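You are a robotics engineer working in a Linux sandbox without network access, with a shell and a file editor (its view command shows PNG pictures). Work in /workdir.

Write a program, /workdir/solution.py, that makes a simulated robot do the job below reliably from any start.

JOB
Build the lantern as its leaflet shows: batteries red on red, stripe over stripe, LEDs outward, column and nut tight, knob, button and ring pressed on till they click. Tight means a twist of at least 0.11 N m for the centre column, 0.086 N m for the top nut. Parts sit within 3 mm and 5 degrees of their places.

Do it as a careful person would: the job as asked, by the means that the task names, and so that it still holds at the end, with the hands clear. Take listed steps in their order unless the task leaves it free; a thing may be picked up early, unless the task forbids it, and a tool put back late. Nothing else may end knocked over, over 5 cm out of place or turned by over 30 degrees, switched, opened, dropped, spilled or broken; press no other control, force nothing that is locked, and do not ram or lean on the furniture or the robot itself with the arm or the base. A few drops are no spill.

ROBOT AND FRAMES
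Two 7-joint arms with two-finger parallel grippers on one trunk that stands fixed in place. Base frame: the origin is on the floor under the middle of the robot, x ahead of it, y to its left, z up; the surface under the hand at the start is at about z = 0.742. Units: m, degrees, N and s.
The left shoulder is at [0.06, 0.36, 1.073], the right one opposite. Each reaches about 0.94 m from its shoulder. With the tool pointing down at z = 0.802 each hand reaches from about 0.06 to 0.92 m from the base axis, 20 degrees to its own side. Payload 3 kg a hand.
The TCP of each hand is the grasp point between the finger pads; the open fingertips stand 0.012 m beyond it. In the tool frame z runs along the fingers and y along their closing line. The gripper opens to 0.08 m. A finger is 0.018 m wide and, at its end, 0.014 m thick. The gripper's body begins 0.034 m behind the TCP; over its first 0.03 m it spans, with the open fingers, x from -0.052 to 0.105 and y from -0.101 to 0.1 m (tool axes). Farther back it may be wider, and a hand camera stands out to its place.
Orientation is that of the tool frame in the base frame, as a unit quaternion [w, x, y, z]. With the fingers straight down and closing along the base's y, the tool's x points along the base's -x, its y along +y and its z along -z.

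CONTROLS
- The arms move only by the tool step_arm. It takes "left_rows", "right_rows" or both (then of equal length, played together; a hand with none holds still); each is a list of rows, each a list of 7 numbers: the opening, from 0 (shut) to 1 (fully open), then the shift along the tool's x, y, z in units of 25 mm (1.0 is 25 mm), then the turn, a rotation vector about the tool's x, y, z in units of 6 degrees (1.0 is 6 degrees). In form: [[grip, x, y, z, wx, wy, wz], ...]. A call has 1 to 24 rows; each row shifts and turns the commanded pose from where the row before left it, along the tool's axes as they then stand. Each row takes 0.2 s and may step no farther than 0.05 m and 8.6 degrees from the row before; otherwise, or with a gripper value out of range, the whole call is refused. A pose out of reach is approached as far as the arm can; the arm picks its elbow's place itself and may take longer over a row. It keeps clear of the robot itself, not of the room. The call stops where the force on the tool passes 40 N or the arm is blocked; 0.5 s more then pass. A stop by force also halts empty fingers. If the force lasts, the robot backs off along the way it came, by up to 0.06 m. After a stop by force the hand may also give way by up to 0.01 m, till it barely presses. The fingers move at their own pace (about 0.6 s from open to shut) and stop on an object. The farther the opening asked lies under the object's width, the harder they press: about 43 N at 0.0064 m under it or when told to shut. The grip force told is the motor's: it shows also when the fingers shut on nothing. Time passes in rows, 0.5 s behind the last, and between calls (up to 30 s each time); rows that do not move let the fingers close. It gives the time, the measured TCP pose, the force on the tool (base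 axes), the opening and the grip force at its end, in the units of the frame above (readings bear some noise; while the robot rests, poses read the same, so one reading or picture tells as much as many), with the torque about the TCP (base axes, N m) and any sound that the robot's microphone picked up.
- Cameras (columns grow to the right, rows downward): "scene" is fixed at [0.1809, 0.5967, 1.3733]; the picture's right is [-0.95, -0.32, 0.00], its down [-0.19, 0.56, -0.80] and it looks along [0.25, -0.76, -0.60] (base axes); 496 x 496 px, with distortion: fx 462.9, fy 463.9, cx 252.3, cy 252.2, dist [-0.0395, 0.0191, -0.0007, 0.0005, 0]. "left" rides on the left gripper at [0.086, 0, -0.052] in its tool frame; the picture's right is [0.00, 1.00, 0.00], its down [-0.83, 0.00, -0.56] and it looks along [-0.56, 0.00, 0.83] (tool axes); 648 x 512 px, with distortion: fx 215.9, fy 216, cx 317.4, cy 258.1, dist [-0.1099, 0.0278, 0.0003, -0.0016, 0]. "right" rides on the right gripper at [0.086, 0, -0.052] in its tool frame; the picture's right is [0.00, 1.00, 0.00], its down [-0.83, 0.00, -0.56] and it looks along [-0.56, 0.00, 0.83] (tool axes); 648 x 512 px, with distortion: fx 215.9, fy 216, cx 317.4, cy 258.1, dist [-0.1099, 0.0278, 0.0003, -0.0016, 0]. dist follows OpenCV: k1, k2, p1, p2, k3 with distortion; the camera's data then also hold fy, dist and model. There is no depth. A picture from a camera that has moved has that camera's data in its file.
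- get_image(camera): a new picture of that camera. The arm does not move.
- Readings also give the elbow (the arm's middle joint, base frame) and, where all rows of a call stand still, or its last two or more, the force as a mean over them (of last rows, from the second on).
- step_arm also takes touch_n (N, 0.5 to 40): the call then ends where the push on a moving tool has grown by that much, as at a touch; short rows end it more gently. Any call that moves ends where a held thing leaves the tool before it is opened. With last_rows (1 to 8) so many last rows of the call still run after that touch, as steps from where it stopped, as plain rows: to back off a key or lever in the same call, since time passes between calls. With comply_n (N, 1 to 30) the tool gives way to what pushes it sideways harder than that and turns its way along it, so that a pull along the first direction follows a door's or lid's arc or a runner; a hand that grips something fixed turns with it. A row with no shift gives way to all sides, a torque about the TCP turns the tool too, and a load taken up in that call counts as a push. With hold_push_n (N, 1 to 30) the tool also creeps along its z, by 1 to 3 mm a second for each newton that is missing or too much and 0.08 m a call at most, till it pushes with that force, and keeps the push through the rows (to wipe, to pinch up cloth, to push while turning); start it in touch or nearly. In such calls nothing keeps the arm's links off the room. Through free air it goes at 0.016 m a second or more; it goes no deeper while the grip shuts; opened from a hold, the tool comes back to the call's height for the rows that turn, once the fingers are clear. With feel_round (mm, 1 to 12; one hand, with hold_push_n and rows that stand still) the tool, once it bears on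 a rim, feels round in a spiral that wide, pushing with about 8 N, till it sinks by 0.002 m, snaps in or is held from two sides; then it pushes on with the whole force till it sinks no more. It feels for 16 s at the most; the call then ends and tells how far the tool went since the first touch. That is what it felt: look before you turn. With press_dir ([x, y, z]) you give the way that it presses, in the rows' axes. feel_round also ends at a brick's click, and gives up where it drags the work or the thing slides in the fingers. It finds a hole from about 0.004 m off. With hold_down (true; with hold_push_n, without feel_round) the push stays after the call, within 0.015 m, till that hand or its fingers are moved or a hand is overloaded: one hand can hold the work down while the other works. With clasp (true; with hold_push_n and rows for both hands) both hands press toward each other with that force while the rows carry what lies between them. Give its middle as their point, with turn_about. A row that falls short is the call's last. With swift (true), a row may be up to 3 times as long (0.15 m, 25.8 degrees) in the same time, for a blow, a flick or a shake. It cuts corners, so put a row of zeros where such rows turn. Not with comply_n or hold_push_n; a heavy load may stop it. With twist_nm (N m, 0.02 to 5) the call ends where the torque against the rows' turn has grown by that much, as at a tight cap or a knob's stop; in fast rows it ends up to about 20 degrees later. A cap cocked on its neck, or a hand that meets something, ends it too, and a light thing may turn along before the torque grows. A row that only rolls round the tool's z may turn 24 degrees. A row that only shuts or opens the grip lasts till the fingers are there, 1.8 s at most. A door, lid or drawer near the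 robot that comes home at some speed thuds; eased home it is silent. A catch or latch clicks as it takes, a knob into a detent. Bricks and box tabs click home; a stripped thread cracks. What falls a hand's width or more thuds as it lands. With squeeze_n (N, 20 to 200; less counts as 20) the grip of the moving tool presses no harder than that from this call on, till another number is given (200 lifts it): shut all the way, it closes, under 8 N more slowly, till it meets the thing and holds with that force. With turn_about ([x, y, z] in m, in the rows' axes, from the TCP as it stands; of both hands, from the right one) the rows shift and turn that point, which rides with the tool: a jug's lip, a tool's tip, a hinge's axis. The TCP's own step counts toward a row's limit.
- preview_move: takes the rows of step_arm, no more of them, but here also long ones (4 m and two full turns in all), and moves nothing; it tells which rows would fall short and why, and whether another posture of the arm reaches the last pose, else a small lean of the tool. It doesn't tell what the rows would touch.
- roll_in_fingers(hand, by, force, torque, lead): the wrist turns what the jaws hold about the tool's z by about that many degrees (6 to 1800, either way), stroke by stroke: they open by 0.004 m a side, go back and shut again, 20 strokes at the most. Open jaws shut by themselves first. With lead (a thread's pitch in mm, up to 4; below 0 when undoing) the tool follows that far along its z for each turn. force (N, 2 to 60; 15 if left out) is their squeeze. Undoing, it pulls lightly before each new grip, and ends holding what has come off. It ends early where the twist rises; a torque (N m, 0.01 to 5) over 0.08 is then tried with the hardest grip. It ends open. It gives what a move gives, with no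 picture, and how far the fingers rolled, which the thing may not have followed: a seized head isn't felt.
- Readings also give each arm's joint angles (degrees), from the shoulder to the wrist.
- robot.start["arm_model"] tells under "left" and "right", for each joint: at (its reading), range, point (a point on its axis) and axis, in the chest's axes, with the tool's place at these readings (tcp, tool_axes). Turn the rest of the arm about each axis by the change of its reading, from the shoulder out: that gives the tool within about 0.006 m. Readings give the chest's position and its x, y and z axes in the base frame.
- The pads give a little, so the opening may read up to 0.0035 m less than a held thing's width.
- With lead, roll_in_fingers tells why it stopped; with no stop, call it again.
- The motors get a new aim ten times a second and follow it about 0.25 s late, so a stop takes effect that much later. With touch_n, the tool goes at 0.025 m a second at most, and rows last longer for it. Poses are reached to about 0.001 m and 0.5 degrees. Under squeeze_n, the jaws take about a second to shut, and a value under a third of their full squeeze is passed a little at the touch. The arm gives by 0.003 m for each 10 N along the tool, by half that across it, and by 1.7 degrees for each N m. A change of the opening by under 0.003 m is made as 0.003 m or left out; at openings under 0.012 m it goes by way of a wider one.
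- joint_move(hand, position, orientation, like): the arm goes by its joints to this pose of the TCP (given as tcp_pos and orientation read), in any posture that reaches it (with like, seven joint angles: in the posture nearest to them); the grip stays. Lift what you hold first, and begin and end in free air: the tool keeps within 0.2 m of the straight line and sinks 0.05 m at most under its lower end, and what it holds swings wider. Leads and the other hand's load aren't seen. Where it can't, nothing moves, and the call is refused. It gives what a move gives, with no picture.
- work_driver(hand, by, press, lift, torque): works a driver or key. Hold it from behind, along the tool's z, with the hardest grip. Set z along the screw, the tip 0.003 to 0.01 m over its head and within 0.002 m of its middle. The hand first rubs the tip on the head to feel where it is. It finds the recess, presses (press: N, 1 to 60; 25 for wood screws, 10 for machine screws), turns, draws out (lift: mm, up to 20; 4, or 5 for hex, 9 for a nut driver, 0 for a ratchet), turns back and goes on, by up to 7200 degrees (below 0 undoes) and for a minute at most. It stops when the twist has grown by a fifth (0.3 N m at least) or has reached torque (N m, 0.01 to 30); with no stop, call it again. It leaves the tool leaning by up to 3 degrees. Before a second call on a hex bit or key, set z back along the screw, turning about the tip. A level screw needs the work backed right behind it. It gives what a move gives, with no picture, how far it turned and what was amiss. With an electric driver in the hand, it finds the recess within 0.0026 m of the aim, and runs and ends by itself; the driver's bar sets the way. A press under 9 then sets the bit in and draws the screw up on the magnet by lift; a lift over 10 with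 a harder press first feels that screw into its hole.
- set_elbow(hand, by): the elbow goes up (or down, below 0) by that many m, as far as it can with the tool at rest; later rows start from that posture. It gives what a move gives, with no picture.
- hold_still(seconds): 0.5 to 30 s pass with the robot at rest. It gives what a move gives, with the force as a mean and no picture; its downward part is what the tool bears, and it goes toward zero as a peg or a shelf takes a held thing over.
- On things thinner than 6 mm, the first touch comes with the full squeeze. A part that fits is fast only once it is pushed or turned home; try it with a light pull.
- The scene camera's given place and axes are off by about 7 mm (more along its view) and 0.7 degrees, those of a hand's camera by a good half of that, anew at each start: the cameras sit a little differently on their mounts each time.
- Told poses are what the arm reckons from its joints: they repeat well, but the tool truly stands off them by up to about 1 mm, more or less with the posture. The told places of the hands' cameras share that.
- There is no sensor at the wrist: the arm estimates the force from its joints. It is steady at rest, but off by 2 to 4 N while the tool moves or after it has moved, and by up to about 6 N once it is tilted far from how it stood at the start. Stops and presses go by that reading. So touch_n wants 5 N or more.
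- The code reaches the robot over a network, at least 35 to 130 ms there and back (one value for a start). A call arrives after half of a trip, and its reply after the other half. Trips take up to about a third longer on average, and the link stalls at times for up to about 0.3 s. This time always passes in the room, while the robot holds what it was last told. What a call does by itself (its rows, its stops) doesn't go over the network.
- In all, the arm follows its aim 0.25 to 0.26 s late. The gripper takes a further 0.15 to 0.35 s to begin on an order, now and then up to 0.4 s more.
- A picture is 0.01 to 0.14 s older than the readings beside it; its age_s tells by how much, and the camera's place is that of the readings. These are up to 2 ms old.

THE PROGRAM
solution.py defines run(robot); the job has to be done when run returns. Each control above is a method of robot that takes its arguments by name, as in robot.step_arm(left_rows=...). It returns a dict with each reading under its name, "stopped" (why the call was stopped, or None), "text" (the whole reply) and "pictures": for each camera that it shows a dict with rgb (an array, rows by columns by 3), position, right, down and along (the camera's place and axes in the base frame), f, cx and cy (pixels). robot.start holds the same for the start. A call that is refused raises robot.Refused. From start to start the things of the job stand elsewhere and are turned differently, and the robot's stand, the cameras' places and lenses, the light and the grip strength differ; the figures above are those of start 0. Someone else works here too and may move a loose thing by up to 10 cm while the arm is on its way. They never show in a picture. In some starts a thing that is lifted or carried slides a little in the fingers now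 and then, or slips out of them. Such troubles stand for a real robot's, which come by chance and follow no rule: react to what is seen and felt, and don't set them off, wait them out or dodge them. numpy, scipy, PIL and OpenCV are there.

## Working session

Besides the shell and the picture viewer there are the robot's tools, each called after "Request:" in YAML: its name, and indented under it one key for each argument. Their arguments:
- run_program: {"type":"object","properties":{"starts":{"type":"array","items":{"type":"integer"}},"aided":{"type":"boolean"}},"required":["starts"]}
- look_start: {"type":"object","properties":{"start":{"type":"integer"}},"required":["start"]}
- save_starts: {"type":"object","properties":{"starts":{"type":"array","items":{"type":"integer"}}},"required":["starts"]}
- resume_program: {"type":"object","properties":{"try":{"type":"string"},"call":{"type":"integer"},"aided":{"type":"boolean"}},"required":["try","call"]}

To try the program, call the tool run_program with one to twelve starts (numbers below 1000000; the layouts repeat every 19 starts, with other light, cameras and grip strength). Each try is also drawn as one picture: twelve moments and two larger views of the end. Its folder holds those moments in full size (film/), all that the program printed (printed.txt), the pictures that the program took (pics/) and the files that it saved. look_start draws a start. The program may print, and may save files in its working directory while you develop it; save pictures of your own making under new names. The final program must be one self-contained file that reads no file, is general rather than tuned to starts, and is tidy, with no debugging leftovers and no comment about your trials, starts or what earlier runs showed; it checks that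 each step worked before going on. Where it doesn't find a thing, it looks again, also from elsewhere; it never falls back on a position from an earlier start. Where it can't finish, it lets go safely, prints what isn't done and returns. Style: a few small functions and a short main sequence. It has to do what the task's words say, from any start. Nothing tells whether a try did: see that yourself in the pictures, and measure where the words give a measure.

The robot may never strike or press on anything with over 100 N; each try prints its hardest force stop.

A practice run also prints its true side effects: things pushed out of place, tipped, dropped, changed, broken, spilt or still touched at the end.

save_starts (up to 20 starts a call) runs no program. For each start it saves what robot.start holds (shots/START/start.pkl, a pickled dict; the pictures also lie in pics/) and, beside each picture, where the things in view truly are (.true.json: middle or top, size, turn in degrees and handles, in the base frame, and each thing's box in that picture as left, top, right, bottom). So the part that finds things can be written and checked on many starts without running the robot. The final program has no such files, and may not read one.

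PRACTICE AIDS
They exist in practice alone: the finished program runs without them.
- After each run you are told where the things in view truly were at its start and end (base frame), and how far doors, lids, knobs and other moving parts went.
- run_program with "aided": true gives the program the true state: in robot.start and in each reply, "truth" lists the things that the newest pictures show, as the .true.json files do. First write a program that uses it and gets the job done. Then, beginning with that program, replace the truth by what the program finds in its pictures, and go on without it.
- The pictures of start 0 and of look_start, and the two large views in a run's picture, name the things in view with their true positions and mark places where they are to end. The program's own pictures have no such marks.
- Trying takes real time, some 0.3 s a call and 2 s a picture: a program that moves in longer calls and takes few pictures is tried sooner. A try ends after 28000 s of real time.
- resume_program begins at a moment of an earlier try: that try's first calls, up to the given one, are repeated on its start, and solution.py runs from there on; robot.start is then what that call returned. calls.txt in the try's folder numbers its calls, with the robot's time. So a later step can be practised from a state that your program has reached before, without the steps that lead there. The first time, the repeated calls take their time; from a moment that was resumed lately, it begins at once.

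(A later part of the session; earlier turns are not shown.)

```bash
cd /workdir && cat src/h_steps.py src/i_main.py src/c_parts.py sim.py simshow.py
```

```text
# ---------------------------------------------------------------- the steps of the leaflet

COLUMN_TIP, NUT_TOP = TABLE + 0.183, TABLE + 0.1707


def seat(x, y, z, turns=(0,), about=0):
    """The poses that a part may take in the lantern's frame; sizes in mm."""
    return [frame(yaw=about) @ frame((x * MM, y * MM, z * MM), turn) for turn in turns]


def leave(bench):
    if bench.load:
        let_go(bench, bench.scene["base"] @ bench.built[bench.load.name])


def make_room(bench, name):
    """Moves the base to where both arms reach it well and there is room all round, or a later part away from it."""
    scene = bench.scene
    for _ in range(4):
        if name == "base":
            fine = norm(next(free_spots(bench, name, bench.arm)) - scene[name][:3, 3]) < 0.05
        else:
            earlier = [other for other in scene if family(other) in PARTS]
            fine = any(handiness(bench, arm, name, scene[name], next_grips(name, scene[name]), earlier) > 0.3 for arm in bench.arms)
        try:
            if fine or not shift(bench, name):
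                return
        except Lost as lost:
            bench.look_for(name, *lost.likely)


def put(bench, kind, places, snug=()):
    bring(bench, kind, places, snug)
    leave(bench)


def press(bench, name, top):
    """Presses on a part with the shut fingertips, ever harder, till it clicks."""
    arm = bench.arm
    goal = pointing(raised(top, FINGERTIPS)[:3, 3], heading(arm.pose))
    arm.opening = 0
    bench.move(raised(goal, 0.03))
    arm.grip(0)
    arm.settle(raised(goal, 0.006))
    touched = arm.probe(raised(goal, -0.008), step=0.001)
    log("press", name, touched, (arm.pose - goal)[:3, 3] * 1000, arm.heard)
    for force in (15, 22, 30, 39):
        if not touched or "snap" in arm.heard:
            break
        if force <= 30:
            arm.follow([arm.pose] * 6, hold_push_n=force)
        else:
            arm.probe(raised(arm.pose, -0.016), force, 0.001)
        log("  pressed", force, arm.force, (arm.pose - goal)[:3, 3] * 1000, arm.heard)
    bench.move(raised(arm.pose, 0.04), step=0.005)
    if "snap" not in arm.heard:
        raise Trouble(f"the {name} does not click")


def press_on(bench, name, places):
    for arm in bench.arms:
        arm.heard = ""
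    put(bench, name, places, ["deck"])
    press(bench, name, raised(bench.scene[name], kind_of(name).corners[:, 2].max() + 0.0012))


def run_down(bench, name):
    """Rolls a threaded part in the fingers till it meets its seat."""
    arm = bench.arm
    for _ in range(12):
        reply = arm.read(bench.robot.roll_in_fingers(hand=arm.side, by=1800, force=15, torque=0.05, lead=1.25))
        log("roll", name, vec(arm.pose), arm.joints, reply.get("fingers rolled"), reply["stopped"])
        arm.opening = arm.width
        if reply["stopped"]:
            return
    raise Trouble(f"the {name} does not come to its seat")


def tighten(bench, name, push):
    """Turns a seated part on till the twist is well over what is asked, pressing the lantern to the table."""
    arm, stops = bench.arm, 0
    for _ in range(5):
        arm.grip(0, squeeze_n=200)
        arm.follow([arm.pose] * 4, hold_push_n=push)
        start = arm.pose
        stopped = not arm.follow([start @ frame(yaw=2 * k) for k in range(1, 24)], hold_push_n=push, twist_nm=0.2)
        log("tighten", name, round(arm.width * 1000, 1), stopped, round(wrap(heading(start) - heading(arm.pose)), 1), vec(arm.pose), arm.reply["stopped"])
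        stops += stopped and "torque" in arm.reply["stopped"]
        if stops == 2:
            return
    raise Trouble(f"the {name} does not get tight")


def screw_on(bench, name, places):
    """Runs the column or the nut down its thread, feels whether it is home, and tightens it."""
    bring(bench, name, places)
    arm, load, bench.load = bench.arm, bench.load, None
    axis, slid = pointing(arm.pose[:3, 3], heading(arm.pose)), load.pose[2, 3] - part_of(name).placing[0].pose[2, 3]
    if slid > 0.002:
        arm.grip(load.width + 0.008)
        arm.settle(raised(axis, -slid))
    for _ in range(4):
        run_down(bench, name)
        axis = pointing(arm.pose[:3, 3], heading(axis))
        if name == "column":
            arm.grip(0.024)
            arm.settle(axis)
            arm.probe(raised(axis, -0.03), step=0.001)
            high = arm.pose[2, 3] - PALM - COLUMN_TIP
        else:
            arm.grip(0.04)
            bench.move(raised(axis, 0.016))
            arm.grip(0.016)
            arm.probe(axis, step=0.001)
            high = arm.pose[2, 3] - FINGERTIPS - NUT_TOP
            bench.move(raised(arm.pose, 0.003))
            arm.grip(0.04)
            arm.settle(raised(axis, NUT_TOP + 0.0043 + high - axis[2, 3]))
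        log("home?", name, round(high * 1000, 1))
        if high < 0.0015:
            break
        arm.settle(axis)
    else:
        raise Trouble(f"the {name} sticks on its thread")
    tighten(bench, name, 14 if name == "column" else 12)
    bench.load = load
    bench.set_lantern(frame((*arm.pose[:2, 3], TABLE), yaw_of(bench.scene["base"])))
    leave(bench)
    see_turn(bench, 0.001)


STEPS = [
    *[(make_room, name) for name in ("base", "hood", "nut", "ring")],
    *[(put, "battery", seat(0, y, 5), ["base"]) for y in (19.3, -19.3)],
    (put, "deck", seat(0, 0, 10), ["base"]),
    (press_on, "button", seat(0, 40, 46, ALONG)),
    (press_on, "knob", seat(0, -40, 46, ALONG)),
    *[(put, "board", seat(-15, 0, 50, about=turn), list(RACKS["board rack"])) for turn in (0, 90, 180, 270)],
    (screw_on, "column", seat(0, 0, 7, ROUND)),
    (put, "retainer", seat(0, 0, 114, ROUND), ["column"]),
    (put, "globe", seat(0, 0, 46, ROUND), ["column", "retainer"]),
    *[(put, "rod", seat(31, 31, 46, range(15, 76, 10), about=turn)) for turn in (0, 90, 180, 270)],
    (put, "hood", seat(0, 0, 131, ROUND)),
    (screw_on, "nut", seat(0, 0, 159, ROUND)),
    (press_on, "ring", seat(0, 0, 174.5, ACROSS)),
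]
# ---------------------------------------------------------------- the job

def run(robot):
    bench, steps = Bench(robot), list(STEPS)
    try:
        bench.survey()
        while steps:
            step, *details = steps[0]
            step(bench, *details)
            steps.pop(0)
    except (Trouble, robot.Refused) as trouble:
        print(f"Stopped, because {trouble}. Not done:", ", ".join(step[1] for step in steps))
    for tidy in [set_down] * bool(bench.load) + [Bench.park]:
        with contextlib.suppress(Trouble, robot.Refused):
            tidy(bench)
# ---------------------------------------------------------------- the things (mm, from the middle of their foot)

@dataclass
class Kind:
    looks: list             # convex pieces, each with the colour step at its outline
    body: list              # blocks (sx, sy, z0, z1, corner, x, y) that it fills
    key: tuple = None       # a flat outline and its colour step, by which it is searched
    yaws: tuple = (0,)      # turns of the key that are tried
    faces: int = 1          # turns that the key cannot tell apart
    least: float = 0.45     # the score from which it counts as found
    tries: int = 20         # how many of the key's best matches are looked at
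    chance: float = 0.1     # the score that other things may reach in the search for it after a fall
    marks: tuple = ()       # further pieces that tell how it lies after a fall
    rest: tuple = (0, 0, 0, 0, 0, 0)    # how it lies on the table: shift (mm), yaw, pitch and roll

    @property
    def round(self):
        return all(len(body) > 4 and body[0] == 2 * body[4] for body in self.body)

    @property
    def pieces(self):
        return self.looks + list(self.marks)

    @property
    def corners(self):
        return np.vstack([corners for corners, _ in self.pieces])

    @property
    def middle(self):
        return (self.corners.min(0) + self.corners.max(0)) / 2


def round_body(diameter, z0, z1, x=0.0, y=0.0):
    return diameter, diameter, z0, z1, diameter / 2, x, y


SOCKETS = [(31, 31), (-31, 31), (-31, -31), (31, -31)]
RACKS = {"rod rack": {"rod 1": 105, "rod 2": 63, "rod 3": 21, "rod 4": -21, "column": -67},
         "board rack": {"board 1": 63, "board 2": 21, "board 3": -21, "board 4": -63}}
SHEET = frame(pitch=-60) @ frame((0.15, 0, 0))
EYE, FRONT, UNDER = frame((0, 0, 0.0285), roll=90), frame(pitch=-90), frame(roll=180)
TORUS = np.vstack([cylinder(15 + 3 * np.cos(a), 3 * np.sin(a)) for a in np.radians(np.arange(-90, 91, 30))])

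KINDS = {
    "mat": Kind([(block(666, 830, 0), -WARM)],
                [(2000, 200, 0, 900, 0, 0, -650), (200, 2000, 0, 900, 0, 450), (700, 400, 0, 10, 0, 0, 650),
                 (140, 400, 0, 55, 0, -15, 673), (700, 400, 0, 120, 0, 0, 880)],
                (block(666, 830, 0), -WARM), least=0, tries=1),
    "leaflet": Kind([(apply(SHEET, block(300, 420, 0)), LIGHT)], [(200, 420, 0, 10, 0, 100)],
                    (block(24, 420, 0, x=12), LIGHT), tuple(range(-24, 25, 2)), least=0, tries=2),
    "rod rack": Kind([(block(52, 258, 0, 6), WARM)], [(52, 258, 0, 6), (24, 212, 0, 30, 0, 0, 19), round_body(7, 0, 20, 4, -111)],
                     (block(52, 258, 6), WARM), (-6, -3, 0, 3, 6), least=0.3),
    "board rack": Kind([(block(52, 162, 0, 6), WARM)], [(52, 162, 0, 6), (18, 158, 0, 19)],
                       (block(52, 162, 6), WARM), (-6, -3, 0, 3, 6), least=0.3),
    "deck": Kind([(block(99.2, 99.2, 0, 35.3, corner=15.6), GREEN), (cylinder(25.7, 35.3, 49.4), LIGHT),
                  (cylinder(4.25, 49.4), DARK), (cylinder(2.65, 35.3, 43.8, y=40), RED)]
                 + [(block(14.9, 2.45, 49.4, y=y), DARK) for y in (15, -15)]
                 + [(block(2.45, 14.9, 49.4, x=x), DARK) for x in (15, -15)]
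                 + [(cylinder(3.1, 50.7, x=x, y=y), DARK) for x, y in SOCKETS],
                 [(100, 100, 0, 37, 15), round_body(52, 0, 51), round_body(6, 0, 46, 0, 40), round_body(6, 0, 46, 0, -40)]
                 + [round_body(13, 0, 52, x, y) for x, y in SOCKETS],
                 (block(99, 99, 28, corner=15), GREEN), tuple(range(0, 90, 9)), 4, 0.3),
    "hood": Kind([(np.vstack([cylinder(54, 0, 7), cylinder(17.5, 26)]), GREEN), (cylinder(4.3, 26), DARK)],
                 [round_body(108, 0, 9), round_body(72, 0, 16), round_body(36, 0, 28)], (cylinder(54, 5), GREEN), least=0.3),
    "base": Kind([(np.vstack([block(99, 99, 0, 10.5, corner=15), block(92, 92, 19, corner=11)]), GREEN),
                  (cylinder(6.9, 15), RED), (cylinder(4.5, 15), DARK),
                  (block(12, 18, 4, x=25, y=19.3), RED), (block(12, 18, 4, x=25, y=-19.3), RED)],
                 [(100, 100, 0, 20, 15)], (block(97, 97, 12, corner=14), GREEN), tuple(range(0, 90, 9)), 4, 0.3),
    "battery": Kind([(block(65, 22, 0, 35), -BLUE), (block(13, 22, 0, 35, x=26), RED)], [(65, 22, 0, 36)],
                    (cylinder(11, 26, x=26), RED), faces=24,
                    marks=[(block(7, 5, 35.2, x=26, y=y), -WARM) for y in (5, -5)]),
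    "retainer": Kind([(cylinder(25, 0, 13), LIGHT), (cylinder(7.5, 13), DARK)], [round_body(50, 0, 14)],
                     (cylinder(25, 11), LIGHT), chance=0.2,
                     marks=[(apply(UNDER, cylinder(21, 0)), DARK), (apply(UNDER, cylinder(7.5, -10)), DARK)]),
    "ring": Kind([(apply(EYE, TORUS), YELLOW), (apply(EYE, cylinder(11.7, -0.1, 0.1)), -YELLOW), (cylinder(8, 0, 14.5), YELLOW)],
                 [round_body(16, 0, 15), (36, 6, 10.5, 46.5)], (cylinder(18, 5), YELLOW), faces=18,
                 rest=(0, 28.1, 10.2, 0, 0, 99.5)),
    "nut": Kind([(cylinder(14.8, 3.5, 11), GREY + DARK), (cylinder(3.6, 11), DARK)], [round_body(30, 0, 12)],
                (cylinder(14.7, 8), DARK), chance=0.3, marks=[(apply(UNDER, cylinder(3.6, 0)), DARK)]),
    "button": Kind([(cylinder(7, 0, 13), RED)], [round_body(14, 0, 14)], (cylinder(7.5, 8), RED), chance=0.3,
                   marks=[(apply(UNDER, cylinder(3.2, 0)), -LIGHT)]),
    "knob": Kind([(cylinder(8.2, 0, 13), DARK)], [round_body(17, 0, 14)], (cylinder(9, 8), DARK), chance=0.3,
                 marks=[(apply(UNDER, cylinder(3.2, 0)), DARK)]),
    "globe": Kind([(cylinder(29, 0, 91), LIGHT), (cylinder(29.2, 91), RIDGE), (cylinder(26.3, 91), -RIDGE)],
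                  [round_body(58, 0, 92)], (cylinder(30.5, 91), RIDGE), least=0.2),
    "board": Kind([(block(1.6, 14, 0, 70), GREY)], [(4, 15, 0, 70)], chance=0.3,
                  marks=[(apply(FRONT, block(5, 5, 1.4, x=z)), YELLOW) for z in range(18, 59, 10)]
                  + [(apply(FRONT, block(9, 4.5, 0.8, x=5, y=y)), YELLOW) for y in (3.3, -3.3)]),
    "rod": Kind([(cylinder(3, 0, 91), GREY)], [round_body(7, 0, 91)], chance=0.2),
    "column": Kind([(cylinder(3.5, 0, 53), GREY), (cylinder(8, 53, 119), GREY), (cylinder(6.5, 119, 137), GREY),
                    (cylinder(3.5, 137, 176), GREY)],
                   [round_body(8, 0, 176), round_body(18, 53, 137)]),
}
"""sim.py first last [drop rate] [v]: the planner on made-up layouts, with perfect sight and no physics"""
from dev import *
import dev, traceback
LAY=pickle.load(open('tmp/layouts.pkl','rb')); START={**readlog('011')[0][2],**LAY[0]['start']}
RANGE={n:np.array([apply(inv(s['scene']['mat']),s['scene'][n][:3,3])[:2] for s in LAY.values()]) for n in LOOSE}
def rest(n): k=kind_of(n); return frame(np.array(k.rest[:3])*MM,*k.rest[3:])
def layout(rng):
    sc=Scene(); mat=sc['mat']=frame((rng.uniform(.585,.737),rng.uniform(-.18,.02),TABLE))
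    sc['leaflet']=mat@frame((rng.uniform(.03,.12),rng.uniform(-.08,.11),0),rng.uniform(-10,10))
    for r,p in (('rod rack',(-.02,-.235,0)),('board rack',(-.046,.286,0))):
        sc[r]=mat@frame(p); sc.update({q:sc[r]@frame((0,y*MM,.006)) for q,y in RACKS[r].items()})
    for n in ('base',)+tuple(x for x in LOOSE if x!='base'):
        for _ in range(2000):
            p=mat@frame((*rng.uniform(RANGE[n].min(0),RANGE[n].max(0)),0),rng.uniform(0,360))@rest(n)
            if .28<p[0,3]<.8 and clearance(p,body_points(n),sc.solids())>.014: break
        sc[n]=p
    return sc
def real(seed,rng):
    sc=Scene(LAY[seed%19]['scene'])
    for n in LOOSE: sc[n]=nudged(sc[n],[*rng.normal(0,.0007,2),0,0,0,rng.normal(0,.015)])
    if rng.random()<.4:
        n=LOOSE[rng.integers(len(LOOSE))]
        for _ in range(99):
            p=nudged(sc[n],[*frame(yaw=rng.uniform(0,360))[:3,0]*rng.uniform(.03,.1),0,0,rng.normal(0,.3)])
            if clearance(p,body_points(n)+(0,0,.002),sc.solids(n))>.008 and Solid(sc['mat'],640,800,-10,300).distance(p[None,:3,3])<0: sc[n]=p; break
    return sc
def settle(n,pose):
    k=kind_of(n); p=laid_flat(k,pose); f=family(n)
    if f=='ring' and abs(p[2,1])>.9:
        z=p[:3,2]; q=frame((0,0,TABLE),np.degrees(np.arctan2(z[1],z[0]))+90)@rest(n)
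        return moved(q,(apply(p,k.middle)-apply(q,k.middle))*(1,1,0))
    if f=='board' and abs(pose[2,0])>.2 and abs(p[2,0])<.5 or f in('board','rod','column') and abs(p[2,2])>.9 or f=='ring' and (abs(p[2,0])>.9 or p[2,2]<-.9):
        ax=(0,0,1) if abs(p[2,2])<.9 else (0,1,0) if f!='ring' else (1,0,0)
        return settle(n,p@frame(k.middle)@twist([0,0,0,*np.array(ax)*np.pi/2])@frame(-k.middle))
    if f=='hood' and abs(p[2,2])<.9: return settle(n,frame(p[:3,3]))
    return p
def fall(rng,B,n,near):
    f=family(n); sides=[frame()]*(6 if f in('deck','hood','retainer','nut') else 2)+[frame(roll=180)]
    if f not in('deck','hood','retainer'): sides+=[frame(roll=90),frame(roll=-90)]+[frame(pitch=90),frame(pitch=-90)]*(f in('board','rod','column'))
    if f in('deck','hood','globe') and 'flip' not in sys.argv: sides=[s for s in sides if s[2,2]>-.5]
    for k in range(999):
        p=settle(n,frame(near+rng.normal(0,.03+k/3000,3),rng.uniform(0,360))@sides[rng.integers(len(sides))])
        if clearance(p,np.vstack([body_points(n),kind_of(n).middle]),B.scene.solids(n))>.0005 and Solid(B.scene['mat'],640,800,-10,300).distance(apply(p,body_points(n))).max()<0: return p
class Robot:
    start=START; Refused=KeyError
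def follow(self,poses,**o):
    for p in poses:
        j=self.chain.solve(p,self.joints)
        if j is None or self.chain.ease(j)<0: j=self.chain.solve(p) if self.chain.solve(p) is not None else self.joints
        self.joints=j
    self.pose=poses[-1].copy()
    if self.opening: self.width=self.opening
    return True
def go_home(self): self.pose,self.joints=self.home.copy(),self.chain.solve(self.home)
def probe(self,goal,force=6.0,step=.002): self.follow([raised(goal,.004*(step==.001))]); return step==.001
def raise_elbow(self):
    if self.chain.swing(self.joints)>SWING and self.chain.solve(self.pose) is not None: self.joints=self.chain.solve(self.pose)
def close_on(arm,name,grip): arm.opening=0; arm.width=grip.width; return Load(name,inv(grip.pose),grip.width)
def feel_in(B,goal,pecks): B.move(goal); return True
Arm.follow,Arm.go_home,Arm.probe,Arm.raise_elbow,Arm.look=follow,go_home,probe,raise_elbow,lambda s:None
Arm.settle=lambda s,g,w=0:s.follow([g]); _read=Arm.read
Arm.read=lambda s,r:None if hasattr(s,'reply') else _read(s,r)
dev.close_on,dev.feel_in,dev.see_on_table,dev.see_lantern=close_on,feel_in,lambda *a:None,lambda B:True
dev.see_turn=lambda *a:None
_lower=dev.lower
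def one(seed,rate=None,verbose=False):
    rng=np.random.default_rng(seed); out=[]; rate=RATE if rate is None else rate
    def log(*a):
        if verbose and not str(a[0]).startswith(('arm cannot','  now')['vv' in sys.argv:]): print(*a)
        if a[0] in('shift','push'): out.append(a[0][0]+':'+a[1].replace(' ','')+('' if (a[2] if a[0]=='push' else a[2]>0) else '?'))
        if a[0]=='NO WAY': out.append('noway')
    dev.log=log
    B=Bench(Robot); B.scene.update(layout(rng) if seed<1000 else real(seed,rng)); one.B=B
    for a in B.arms: a.go_home()
    def look_for(self,n,*likely):
        self.scene.pop(n); p=likely[0] if likely else None; return p
    def look_for(self,n,*likely):
        old=self.scene.pop(n); p=likely[0] if likely else old
        views=self.look_round(*p[:2,3],solids_of(n,p))
        if len(views)<2: out.append('fewviews')
        self.scene[n]=p if getattr(self,'exact',0) else settle(n,RELEASED.pop(n,p)); self.exact=0; self.fallen.add(n)
    Bench.look_for=look_for; RELEASED={}
    def let_go(B,pose,f=LET_GO):
        if B.load.name not in B.built: RELEASED[B.load.name]=B.arm.pose@B.load.pose
        f(B,pose)
    def push(B,n,f=PUSH): RELEASED.pop(n,0); return f(B,n)
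    dev.let_go,dev.push=let_go,push
    def lower(B,place):
        n=B.load.name
        if rng.random()<rate:
            t=rng.choice([0,rng.random(),1]); p=fall(rng,B,n,t*B.scene['base'][:3,3]+(1-t)*B.scene[n][:3,3])
            B.load=None; B.exact=1; out.append('DROP:%s(%d)'%(n.replace(' ',''),tilt_of(p))); log('dropped',n,vec(p))
            raise Lost(n,'slipped',p)
        _lower(B,place)
    dev.lower=lower; t0=time.process_time(); res='ok'
    try:
        for st in STEPS:
            if st[0] is make_room: make_room(B,st[1])
            else: put(B,st[1],st[2],st[3] if len(st)>3 else ['deck']*(st[0] is press_on))
        B.park()
    except Trouble as e: res='FAIL %s: %s'%(st[1],e)
    except Exception: res='FAIL crash '+traceback.format_exc(limit=-1)[-300:]
    if res!='ok': pickle.dump((dict(B.scene),B.built,B.fallen,STEPS.index(st) if 0 else [id(s) for s in STEPS].index(id(st)),B.arms.index(B.arm),B.arm.pose,B.arm.joints),open(f'tmp/sf_{seed}.pkl','wb'))
    short=[k+('*%d'%n if n>1 else '') for k,g in itertools.groupby(out) for n in [len(list(g))]]
    print(seed,res,'%.0fs'%(time.process_time()-t0),len(out),' '.join(short)[-260:],flush=True)
LET_GO,PUSH=dev.let_go,dev.push
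if __name__=='__main__':
    RATE=float(sys.argv[3]); cv2.setNumThreads(1)
    if 'v' in sys.argv: one(int(sys.argv[1]),verbose=True); top_view(one.B)
    else:
        from multiprocessing import Pool
        seeds=[int(s) for s in sys.argv[1].split(',')] if ',' in sys.argv[1] else range(int(sys.argv[1]),int(sys.argv[2]))
        with Pool(2) as P: P.map(one,seeds,1)
from sim import *
def case(seed):
    sc,built,fallen,k,arm,pose,joints=pickle.load(open(f'tmp/sf_{seed}.pkl','rb'))
    B=Bench(Robot); B.scene.update(sc); B.built,B.fallen=built,fallen
    for a in B.arms: a.go_home()
    B.arm=B.arms[arm]; return B,STEPS[k]
if __name__=='__main__':
    ims=[]
    for seed in sys.argv[1].split(','):
        B,st=case(seed); s=.45; im=np.full((300,480,3),255,'uint8')
        f=lambda p:(np.c_[(0.48-p[:,1])*1000,(0.9-p[:,0])*1000]*s).round().astype(np.int32)
        for n,p in B.scene.items():
            if n=='mat': cv2.polylines(im,[f(apply(p,block(666,830,0)))],True,(0,0,255)); continue
            col=(255,0,0) if family(n)==st[1] and n not in B.built else (0,150,0) if n in B.built else (0,0,0)
            for c in covers_of(n,p) or [apply(p,kind_of(n).corners)]: cv2.polylines(im,[cv2.convexHull(f(c))],True,col)
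        cv2.putText(im,f'{seed} {st[1]}',(3,12),0,.45,(0,0,0)); cv2.rectangle(im,(0,0),(479,299),(128,128,128)); ims.append(im)
    ims+=[ims[0]*0]*(-len(ims)%3)
    Image.fromarray(np.vstack([np.hstack(ims[i:i+3]) for i in range(0,len(ims),3)])).save('tmp/a.png')
```

```bash
cd /workdir && cat src/0_head.py src/a_geom.py src/d_arm.py
```

```text
"""Builds the lantern as its leaflet shows.

The hand cameras find the parts by their outlines. Each part is then gripped, lined up over the lantern by a fresh
picture and lowered till it touches; the height of that touch, a click or the twist tells whether it is home.
A part that has slipped or was moved is searched for, set right and fetched again.
"""
import contextlib
import copy
import functools
import itertools
import time
from dataclasses import dataclass

import cv2
import numpy as np
from scipy import ndimage
from scipy.spatial.transform import Rotation

MM = 0.001


# ---------------------------------------------------------------- frames

def frame(pos=(0, 0, 0), yaw=0.0, pitch=0.0, roll=0.0):
    """A 4 x 4 pose; the turns (degrees) are about z, then the new y, then the new x."""
    T = np.eye(4)
    T[:3, :3] = Rotation.from_euler("ZYX", [yaw, pitch, roll], degrees=True).as_matrix()
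    T[:3, 3] = pos
    return T


def twist(x):
    """The pose for a small shift x[:3] and a rotation vector x[3:]."""
    T = np.eye(4)
    T[:3, :3] = cv2.Rodrigues(np.array(x[3:6], float))[0]
    T[:3, 3] = x[:3]
    return T


def inv(T):
    return np.linalg.inv(T)


def apply(T, points):
    return np.asarray(points) @ T[:3, :3].T + T[:3, 3]


def moved(T, shift):
    """T, shifted along the base axes."""
    T = T.copy()
    T[:3, 3] += shift
    return T


def nudged(T, x, about=(0, 0, 0)):
    """T, shifted by x[:3] and turned by x[3:] along the base axes, about one of its points."""
    pivot = frame(apply(T, about))
    return pivot @ twist(x) @ inv(pivot) @ T


def raised(T, height):
    return moved(T, (0, 0, height))


def yaw_of(T):
    return np.degrees(np.arctan2(T[1, 0], T[0, 0]))


def tilt_of(T):
    return np.degrees(np.arccos(np.clip(T[2, 2], -1, 1)))


def wrap(angle, period=360.0):
    return (angle + period / 2) % period - period / 2


def norm(v):
    return np.linalg.norm(v, axis=-1)

# ---------------------------------------------------------------- room to move

TABLE = 0.742


def lattice(x0, x1, y0, y1, z0, z1, step=5):
    """Points on the faces of a box, but for its back, too close for a rod to pass between them; sizes in mm."""
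    axes = [np.linspace(a, b, int(np.ceil(abs(b - a) / step)) + 1) for a, b in ((x0, x1), (y0, y1), (z0, z1))]
    points = np.stack(np.meshgrid(*axes), -1).reshape(-1, 3)
    return points[((points == [x0, y0, z1]) | (points == [x1, y1, z1])).any(1)] * MM


@functools.cache
def hand_points(opening):
    """Points on the hand's surface, in the tool's frame."""
    half = opening / 2 / MM
    finger = np.vstack([lattice(-9, 9, half, half + 14.2, -6, 12, 4), lattice(-10, 10, half, half + 21, -14, -6),
                        lattice(-11, 11, half, half + 27, -34, -14)])
    body = [lattice(-21, 21, -101, 101, -55, -34), lattice(-32, 32, -101, 101, -95, -60), lattice(-52, -25, -17, 17, -75, -41),
            lattice(70, 107, -23, 23, -85, -42), lattice(30, 70, -12, 12, -100, -70), lattice(-50, 50, -50, 50, -220, -100, 8)]
    return np.vstack([finger, finger * [1, -1, 1]] + body)


class Solid:
    """A block with rounded upright edges that a hand must keep off; sizes in mm."""

    def __init__(self, pose, sx, sy, z0, z1, corner=0.0, x=0.0, y=0.0):
        self.pose = pose @ frame(np.array([x, y, (z0 + z1) / 2]) * MM)
        self.half, self.corner = np.array([sx, sy, z1 - z0]) / 2 * MM, corner * MM
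        extent = np.abs(self.pose[:3, :3]) @ self.half
        self.low, self.high = self.pose[:3, 3] - extent, self.pose[:3, 3] + extent

    def distance(self, points):
        beyond = np.abs((points - self.pose[:3, 3]) @ self.pose[:3, :3]) - self.half
        flat = beyond[:, :2] + self.corner
        side = norm(np.maximum(flat, 0)) + np.minimum(flat.max(1), 0) - self.corner
        return np.hypot(np.maximum(side, 0), np.maximum(beyond[:, 2], 0)) + np.minimum(np.maximum(side, beyond[:, 2]), 0)


def clearance(tool, points, solids, enough=0.03):
    """How near the points, which ride with the tool, come to any of the solids."""
    points = apply(tool, points)
    low, high = points.min(0), points.max(0)
    least = enough
    for solid in solids:
        if (solid.low - least < high).all() and (solid.high + least > low).all():
            near = points[((points > solid.low - enough) & (points < solid.high + enough)).all(1)]
            least = min(least, solid.distance(near).min(initial=enough))
    return least


# ---------------------------------------------------------------- arms

SWING = 0.05        # how far an elbow may stand aside


def pointing(pos, yaw=0.0, lean=0.0, sway=0.0):
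    """Tool pose with the fingers down; a lean takes the wrist to the camera's side, a sway to a finger's side."""
    return frame(pos, yaw, 180 - lean, sway)


def backed(tool, distance):
    return tool @ frame((0, 0, -distance))


def heading(tool):
    return np.degrees(np.arctan2(-tool[0, 1], tool[1, 1]))


def between(a, b, step=0.04, turn=8.0, spin=0.0):
    """Poses on the straight way from a to b, without a; spin is the part of the turn that is about the vertical."""
    rotation = Rotation.from_matrix(a[:3, :3].T @ (frame(yaw=-spin) @ b)[:3, :3]).as_rotvec()
    shift = b[:3, 3] - a[:3, 3]
    count = max(1, int(np.ceil(max(norm(shift) / step, (np.degrees(norm(rotation)) + abs(spin)) / turn))))
    poses = []
    for t in np.arange(1, count + 1) / count:
        poses.append(frame(yaw=spin * t) @ a @ twist([0, 0, 0, *rotation * t]))
        poses[-1][:3, 3] = a[:3, 3] + shift * t
    return poses


class Chain:
    """An arm's joints, to tell what it reaches with ease."""

    def __init__(self, model, chest, side):
        self.rest, self.limits = np.array(model["at"]), np.array(model["range"])
        self.points, self.axes = np.array(model["point"]) + chest, np.array(model["axis"])
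        self.tool = frame(np.array(model["tcp"]) + chest)
        self.tool[:3, :3] = Rotation.from_matrix(np.array(model["tool_axes"]).T).as_matrix()
        self.sign = 1 if side == "right" else -1

    def bearing(self, tool):
        offset = tool[:3, 3] - self.points[0]
        return np.degrees(np.arctan2(offset[1], offset[0]))

    def wound(self, tool):
        """The tool's heading, counted the way round that the wrist can turn."""
        middle = self.bearing(tool) + 45 * self.sign
        return middle + wrap(heading(tool) - middle)

    def forward(self, joints):
        T, points, axes = np.eye(4), [], []
        for point, axis, angle in zip(self.points, self.axes, np.radians(joints - self.rest)):
            points.append(apply(T, point))
            axes.append(T[:3, :3] @ axis)
            turn = twist([0, 0, 0, *axis * angle])
            turn[:3, 3] = point - turn[:3, :3] @ point
            T = T @ turn
        return T @ self.tool, np.array(points), np.array(axes)

    def solve(self, tool, joints=None):
        """Joint angles for a tool pose, or None: the nearest to the given ones, or else those with the elbow up."""
        bearing, free = self.bearing(tool), [1, 1, joints is not None, 1, 1, 1, 1]
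        if joints is None:
            joints = np.array([self.sign * bearing, 25, 0, 105, 0, 50, self.sign * (bearing - self.wound(tool))])
        for _ in range(25):
            now, points, axes = self.forward(joints)
            error = np.r_[tool[:3, 3] - now[:3, 3], 0.3 * cv2.Rodrigues(tool[:3, :3] @ now[:3, :3].T)[0].ravel()]
            if norm(error) < 0.001:
                return joints
            J = np.vstack([np.cross(axes, now[:3, 3] - points).T, 0.3 * axes.T]) * free
            step = np.degrees(J.T @ np.linalg.solve(J @ J.T + 1e-4 * np.eye(6), error))
            joints = joints + step / max(1, np.abs(step).max() / 25)
        return None

    def swing(self, joints):
        """How far the elbow stands aside from the upright plane through shoulder and wrist."""
        points = self.forward(joints)[1]
        across = np.cross((0, 0, 1), points[5] - points[1])
        return abs((points[3] - points[1]) @ across) / norm(across)

    def ease(self, joints):
        """Degrees left to the nearest joint limit, stretched elbow or straight wrist; below 0 if out of reach."""
        if joints is None:
            return -90.0
        return min((joints - self.limits[:, 0]).min(), (self.limits[:, 1] - joints).min(), joints[3] - 30, joints[5] + 5)

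    def balls(self, joints):
        """Centres and radii of balls that wrap the elbow, the forearm and the wrist."""
        tool, points, axes = self.forward(joints)
        back, inward, wrist = -self.sign * axes[4], self.sign * axes[5], points[5]
        centres = [points[3] + 0.06 * axes[3], points[3] - 0.06 * axes[3], wrist + 0.29 * back, wrist + 0.22 * back,
                   wrist + 0.16 * back + 0.05 * inward, wrist + 0.08 * back + 0.07 * inward, wrist + 0.075 * inward, wrist,
                   points[6] - 0.08 * tool[:3, 2], points[6] - 0.125 * tool[:3, 2]]
        return np.array(centres), np.array([65, 65, 65, 62, 55, 50, 60, 60, 55, 55]) * MM

    def clearance(self, joints, solids):
        centres, radii = self.balls(joints)
        lowest = (centres[:, 2] - radii).min()
        return min([0.1] + [(solid.distance(centres) - radii).min() for solid in solids if solid.high[2] > lowest - 0.06])


class Arm:
    def __init__(self, robot, side):
        self.robot, self.side = robot, side
        self.chain = Chain(robot.start["arm_model"][side], np.array(robot.start["chest position"]), side)
        self.home = pointing((0.48, -0.36 * self.chain.sign, 1.38))
        self.mount, self.opening, self.heard, self.dropped = CAMERA, 0.08, "", False
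        self.read(robot.start)

    def read(self, reply):
        self.reply = reply
        w, x, y, z = reply[self.side + "_orientation"]
        self.pose = frame(reply[self.side + "_tcp_pos"])
        self.pose[:3, :3] = Rotation.from_quat([x, y, z, w]).as_matrix()
        self.force = np.array(reply[self.side + "_force"], float)
        self.width = reply[self.side + "_gripper_width"]
        self.joints = np.array(reply[self.side + "_joint angles"], float)
        self.heard += str(reply.get("heard", ""))
        self.dropped |= f"({self.side} hand): the held thing left" in (reply.get("stopped") or "")
        return reply

    @property
    def pushed(self):
        return norm(self.force) > 13

    def row(self, a, b):
        d = inv(a) @ b
        turn = Rotation.from_matrix(d[:3, :3]).as_rotvec(degrees=True)
        return [float(v) for v in (self.opening / 0.08, *d[:3, 3] / 0.025, *turn / 6)]

    def follow(self, poses, **options):
        """Leads the tool through the poses; False if it was stopped on the way."""
        rows = [self.row(a, b) for a, b in zip([self.pose] + poses, poses)]
        for i in range(0, len(rows), 24):
            if self.read(self.robot.step_arm(**{self.side + "_rows": rows[i:i + 24]}, **options))["stopped"]:
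                return False
        return True

    def leg(self, a, b, **pace):
        return between(a, b, spin=self.chain.wound(b) - self.chain.wound(a), **pace)

    def way(self, targets, **pace):
        return [pose for a, b in zip([self.pose, *targets], targets) for pose in self.leg(a, b, **pace)]

    def move(self, *targets, step=0.04, turn=8.0, **options):
        return self.follow(self.way(targets, step=step, turn=turn) + [targets[-1]] * 2, **options)

    def settle(self, goal, within=0.0003):
        """Goes to the goal and takes out what the joints fall short by."""
        for _ in range(4):
            self.move(goal, step=0.01)
            if norm((goal - self.pose)[:3, 3] * [1, 1, 0.4]) < within or self.pushed:
                break

    def probe(self, goal, force=6.0, step=0.002):
        """Goes slowly to the goal, unless the tool is pushed back by the force; tells if it was."""
        return not self.follow(between(self.pose, goal, step), touch_n=force)

    def raise_elbow(self):
        """Takes out the sideways swing that the elbow gathers on long ways."""
        if self.chain.swing(self.joints) > SWING:
            log("swing", round(self.chain.swing(self.joints), 3), self.joints, vec(self.pose))
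            self.read(self.robot.set_elbow(hand=self.side, by=0.2))
            log("  now", round(self.chain.swing(self.joints), 3), self.joints, vec(self.pose), self.reply["stopped"])

    def go_home(self):
        """Goes home by the joints, which brings them into their plain posture."""
        x, y, z, w = Rotation.from_matrix(self.home[:3, :3]).as_quat().tolist()
        try:
            self.read(self.robot.joint_move(hand=self.side, position=self.home[:3, 3].tolist(), orientation=[w, x, y, z],
                                            like=self.chain.solve(self.home).tolist()))
        except self.robot.Refused as refusal:
            log("REFUSED", refusal)
            self.move(self.home)
        log("  now home", vec(self.pose), self.joints, self.reply["stopped"], self.reply["t"])

    def grip(self, opening, **options):
        self.opening = opening
        return self.follow([self.pose], **options)

    def look(self):
        picture = self.robot.get_image(camera=self.side)["pictures"][self.side]
        return View(picture, self.pose, self.width, self.mount)
```

```bash
cd /workdir && export OMP_NUM_THREADS=1 OPENBLAS_NUM_THREADS=1 && (time python3 sim.py 1221 0 0.1 v) 2>&1 | cut -c1-200 | tail -60
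```

```text
shift button 3.71 (array([  0.  ,   6.92,   7.  ,  58.11, -58.11,  75.73]), np.float64(64.5))
floor [0. 0. 0.] [0. 0. 0.]
NO WAY [ 550.25 -259.57  806.12 -148.44  -85.7   -19.54] [ 15.11  21.09  -0.58 138.56  48.67  14.5   87.85] [ 740.   -362.99  777.59 -100.84 -100.84  -41.77]
table button [ 740.   -362.99  757.59 -100.84 -100.84  -41.77] [0. 0. 0.]
lost: the button has to be found again
plan button -0.85 False
shift button 3.54 (array([  0.  ,   7.68,   7.  ,  50.54, -50.54,  79.33]), np.float64(74.49999999999997))
floor [0. 0. 0.] [0. 0. 0.]
table button [ 741.05 -368.32  758.25  -69.18 -119.82  -28.65] [0. 0. 0.]
lost: the button has to be found again
plan button -0.85 False
shift button 2.76 (array([  0.  ,   7.85,   7.  ,  35.18, -35.18,  84.92]), np.float64(94.50000000000004))
floor [0. 0. 0.] [0. 0. 0.]
table button [471.71 -20.99 757.75 158.07 -42.36  49.84] [0. 0. 0.]
lost: the button has to be found again
plan button -0.85 False
shift button 3.43 (array([ -0.  ,   7.68,   7.  ,  50.54, -50.54,  79.33]), np.float64(74.49999999999997))
floor [0. 0. 0.] [0. 0. 0.]
table button [ 608.18 -358.95  758.25  151.23  -40.52   62.64] [0. 0. 0.]
lost: the button has to be found again
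plan button -0.85 False
shift button 3.13 (array([  0.  ,   7.68,   7.  ,  50.54, -50.54,  79.33]), np.float64(74.49999999999997))
floor [0. 0. 0.] [0. 0. 0.]
table button [ 548.95 -261.82  758.25 -128.75  -74.33  -53.33] [0. 0. 0.]
lost: the button has to be found again
plan button -0.85 False
shift button 3.71 (array([  0.  ,   6.92,   7.  ,  58.11, -58.11,  75.73]), np.float64(64.5))
floor [0. 0. 0.] [0. 0. 0.]
table button [468.39 -19.07 757.5  158.07 -42.36  49.84] [0. 0. 0.]
lost: the button has to be found again
plan button -0.85 False
shift button 3.43 (array([ -0.  ,   7.68,   7.  ,  50.54, -50.54,  79.33]), np.float64(74.49999999999997))
floor [0. 0. 0.] [0. 0. 0.]
table button [418.95 -38.18 758.25 128.75 -74.33  53.33] [0. 0. 0.]
lost: the button has to be found again
plan button -0.85 False
shift button 3.73 (array([  0.  ,   6.92,   7.  ,  58.11, -58.11,  75.73]), np.float64(64.49999999999999))
floor [0. 0. 0.] [0. 0. 0.]
table button [ 416.75  -31.38  757.59  100.84 -100.84   41.77] [0. 0. 0.]
lost: the button has to be found again
plan button -0.85 False
shift button 3.74 (array([  0.  ,   6.92,   7.  ,  58.11, -58.11,  75.73]), np.float64(64.5))
floor [0. 0. 0.] [0. 0. 0.]
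table button [ 632.59   -1.5   757.59  -35.16 -131.21  -14.56] [0. 0. 0.]
lost: the button has to be found again
plan button -0.85 False
shift button 3.28 (array([  0.  ,   7.68,   7.  ,  50.54,  50.54, -79.33]), np.float64(92.5))
floor [0. 0. 0.] [0. 0. 0.]
table button [ 540.29 -349.5   756.71  -78.71  136.34   17.45] [0. 0. 0.]
lost: the button has to be found again
plan button -0.85 False
shift button 3.89 (array([  0.  ,   6.92,   7.  ,  80.18,  80.18, -61.52]), np.float64(52.50000000000001))
floor [0. 0. 0.] [0. 0. 0.]
table button [ 537.94 -353.56  757.14  -78.71  136.34   17.45] [0. 0. 0.]
lost: the button has to be found again
1221 FAIL button: the button could not be brought 47s 19 s:base s:nut DROP:button(180) s:button*5 noway s:button*10

real	0m50.777s
user	0m47.802s
sys	0m0.309s
```

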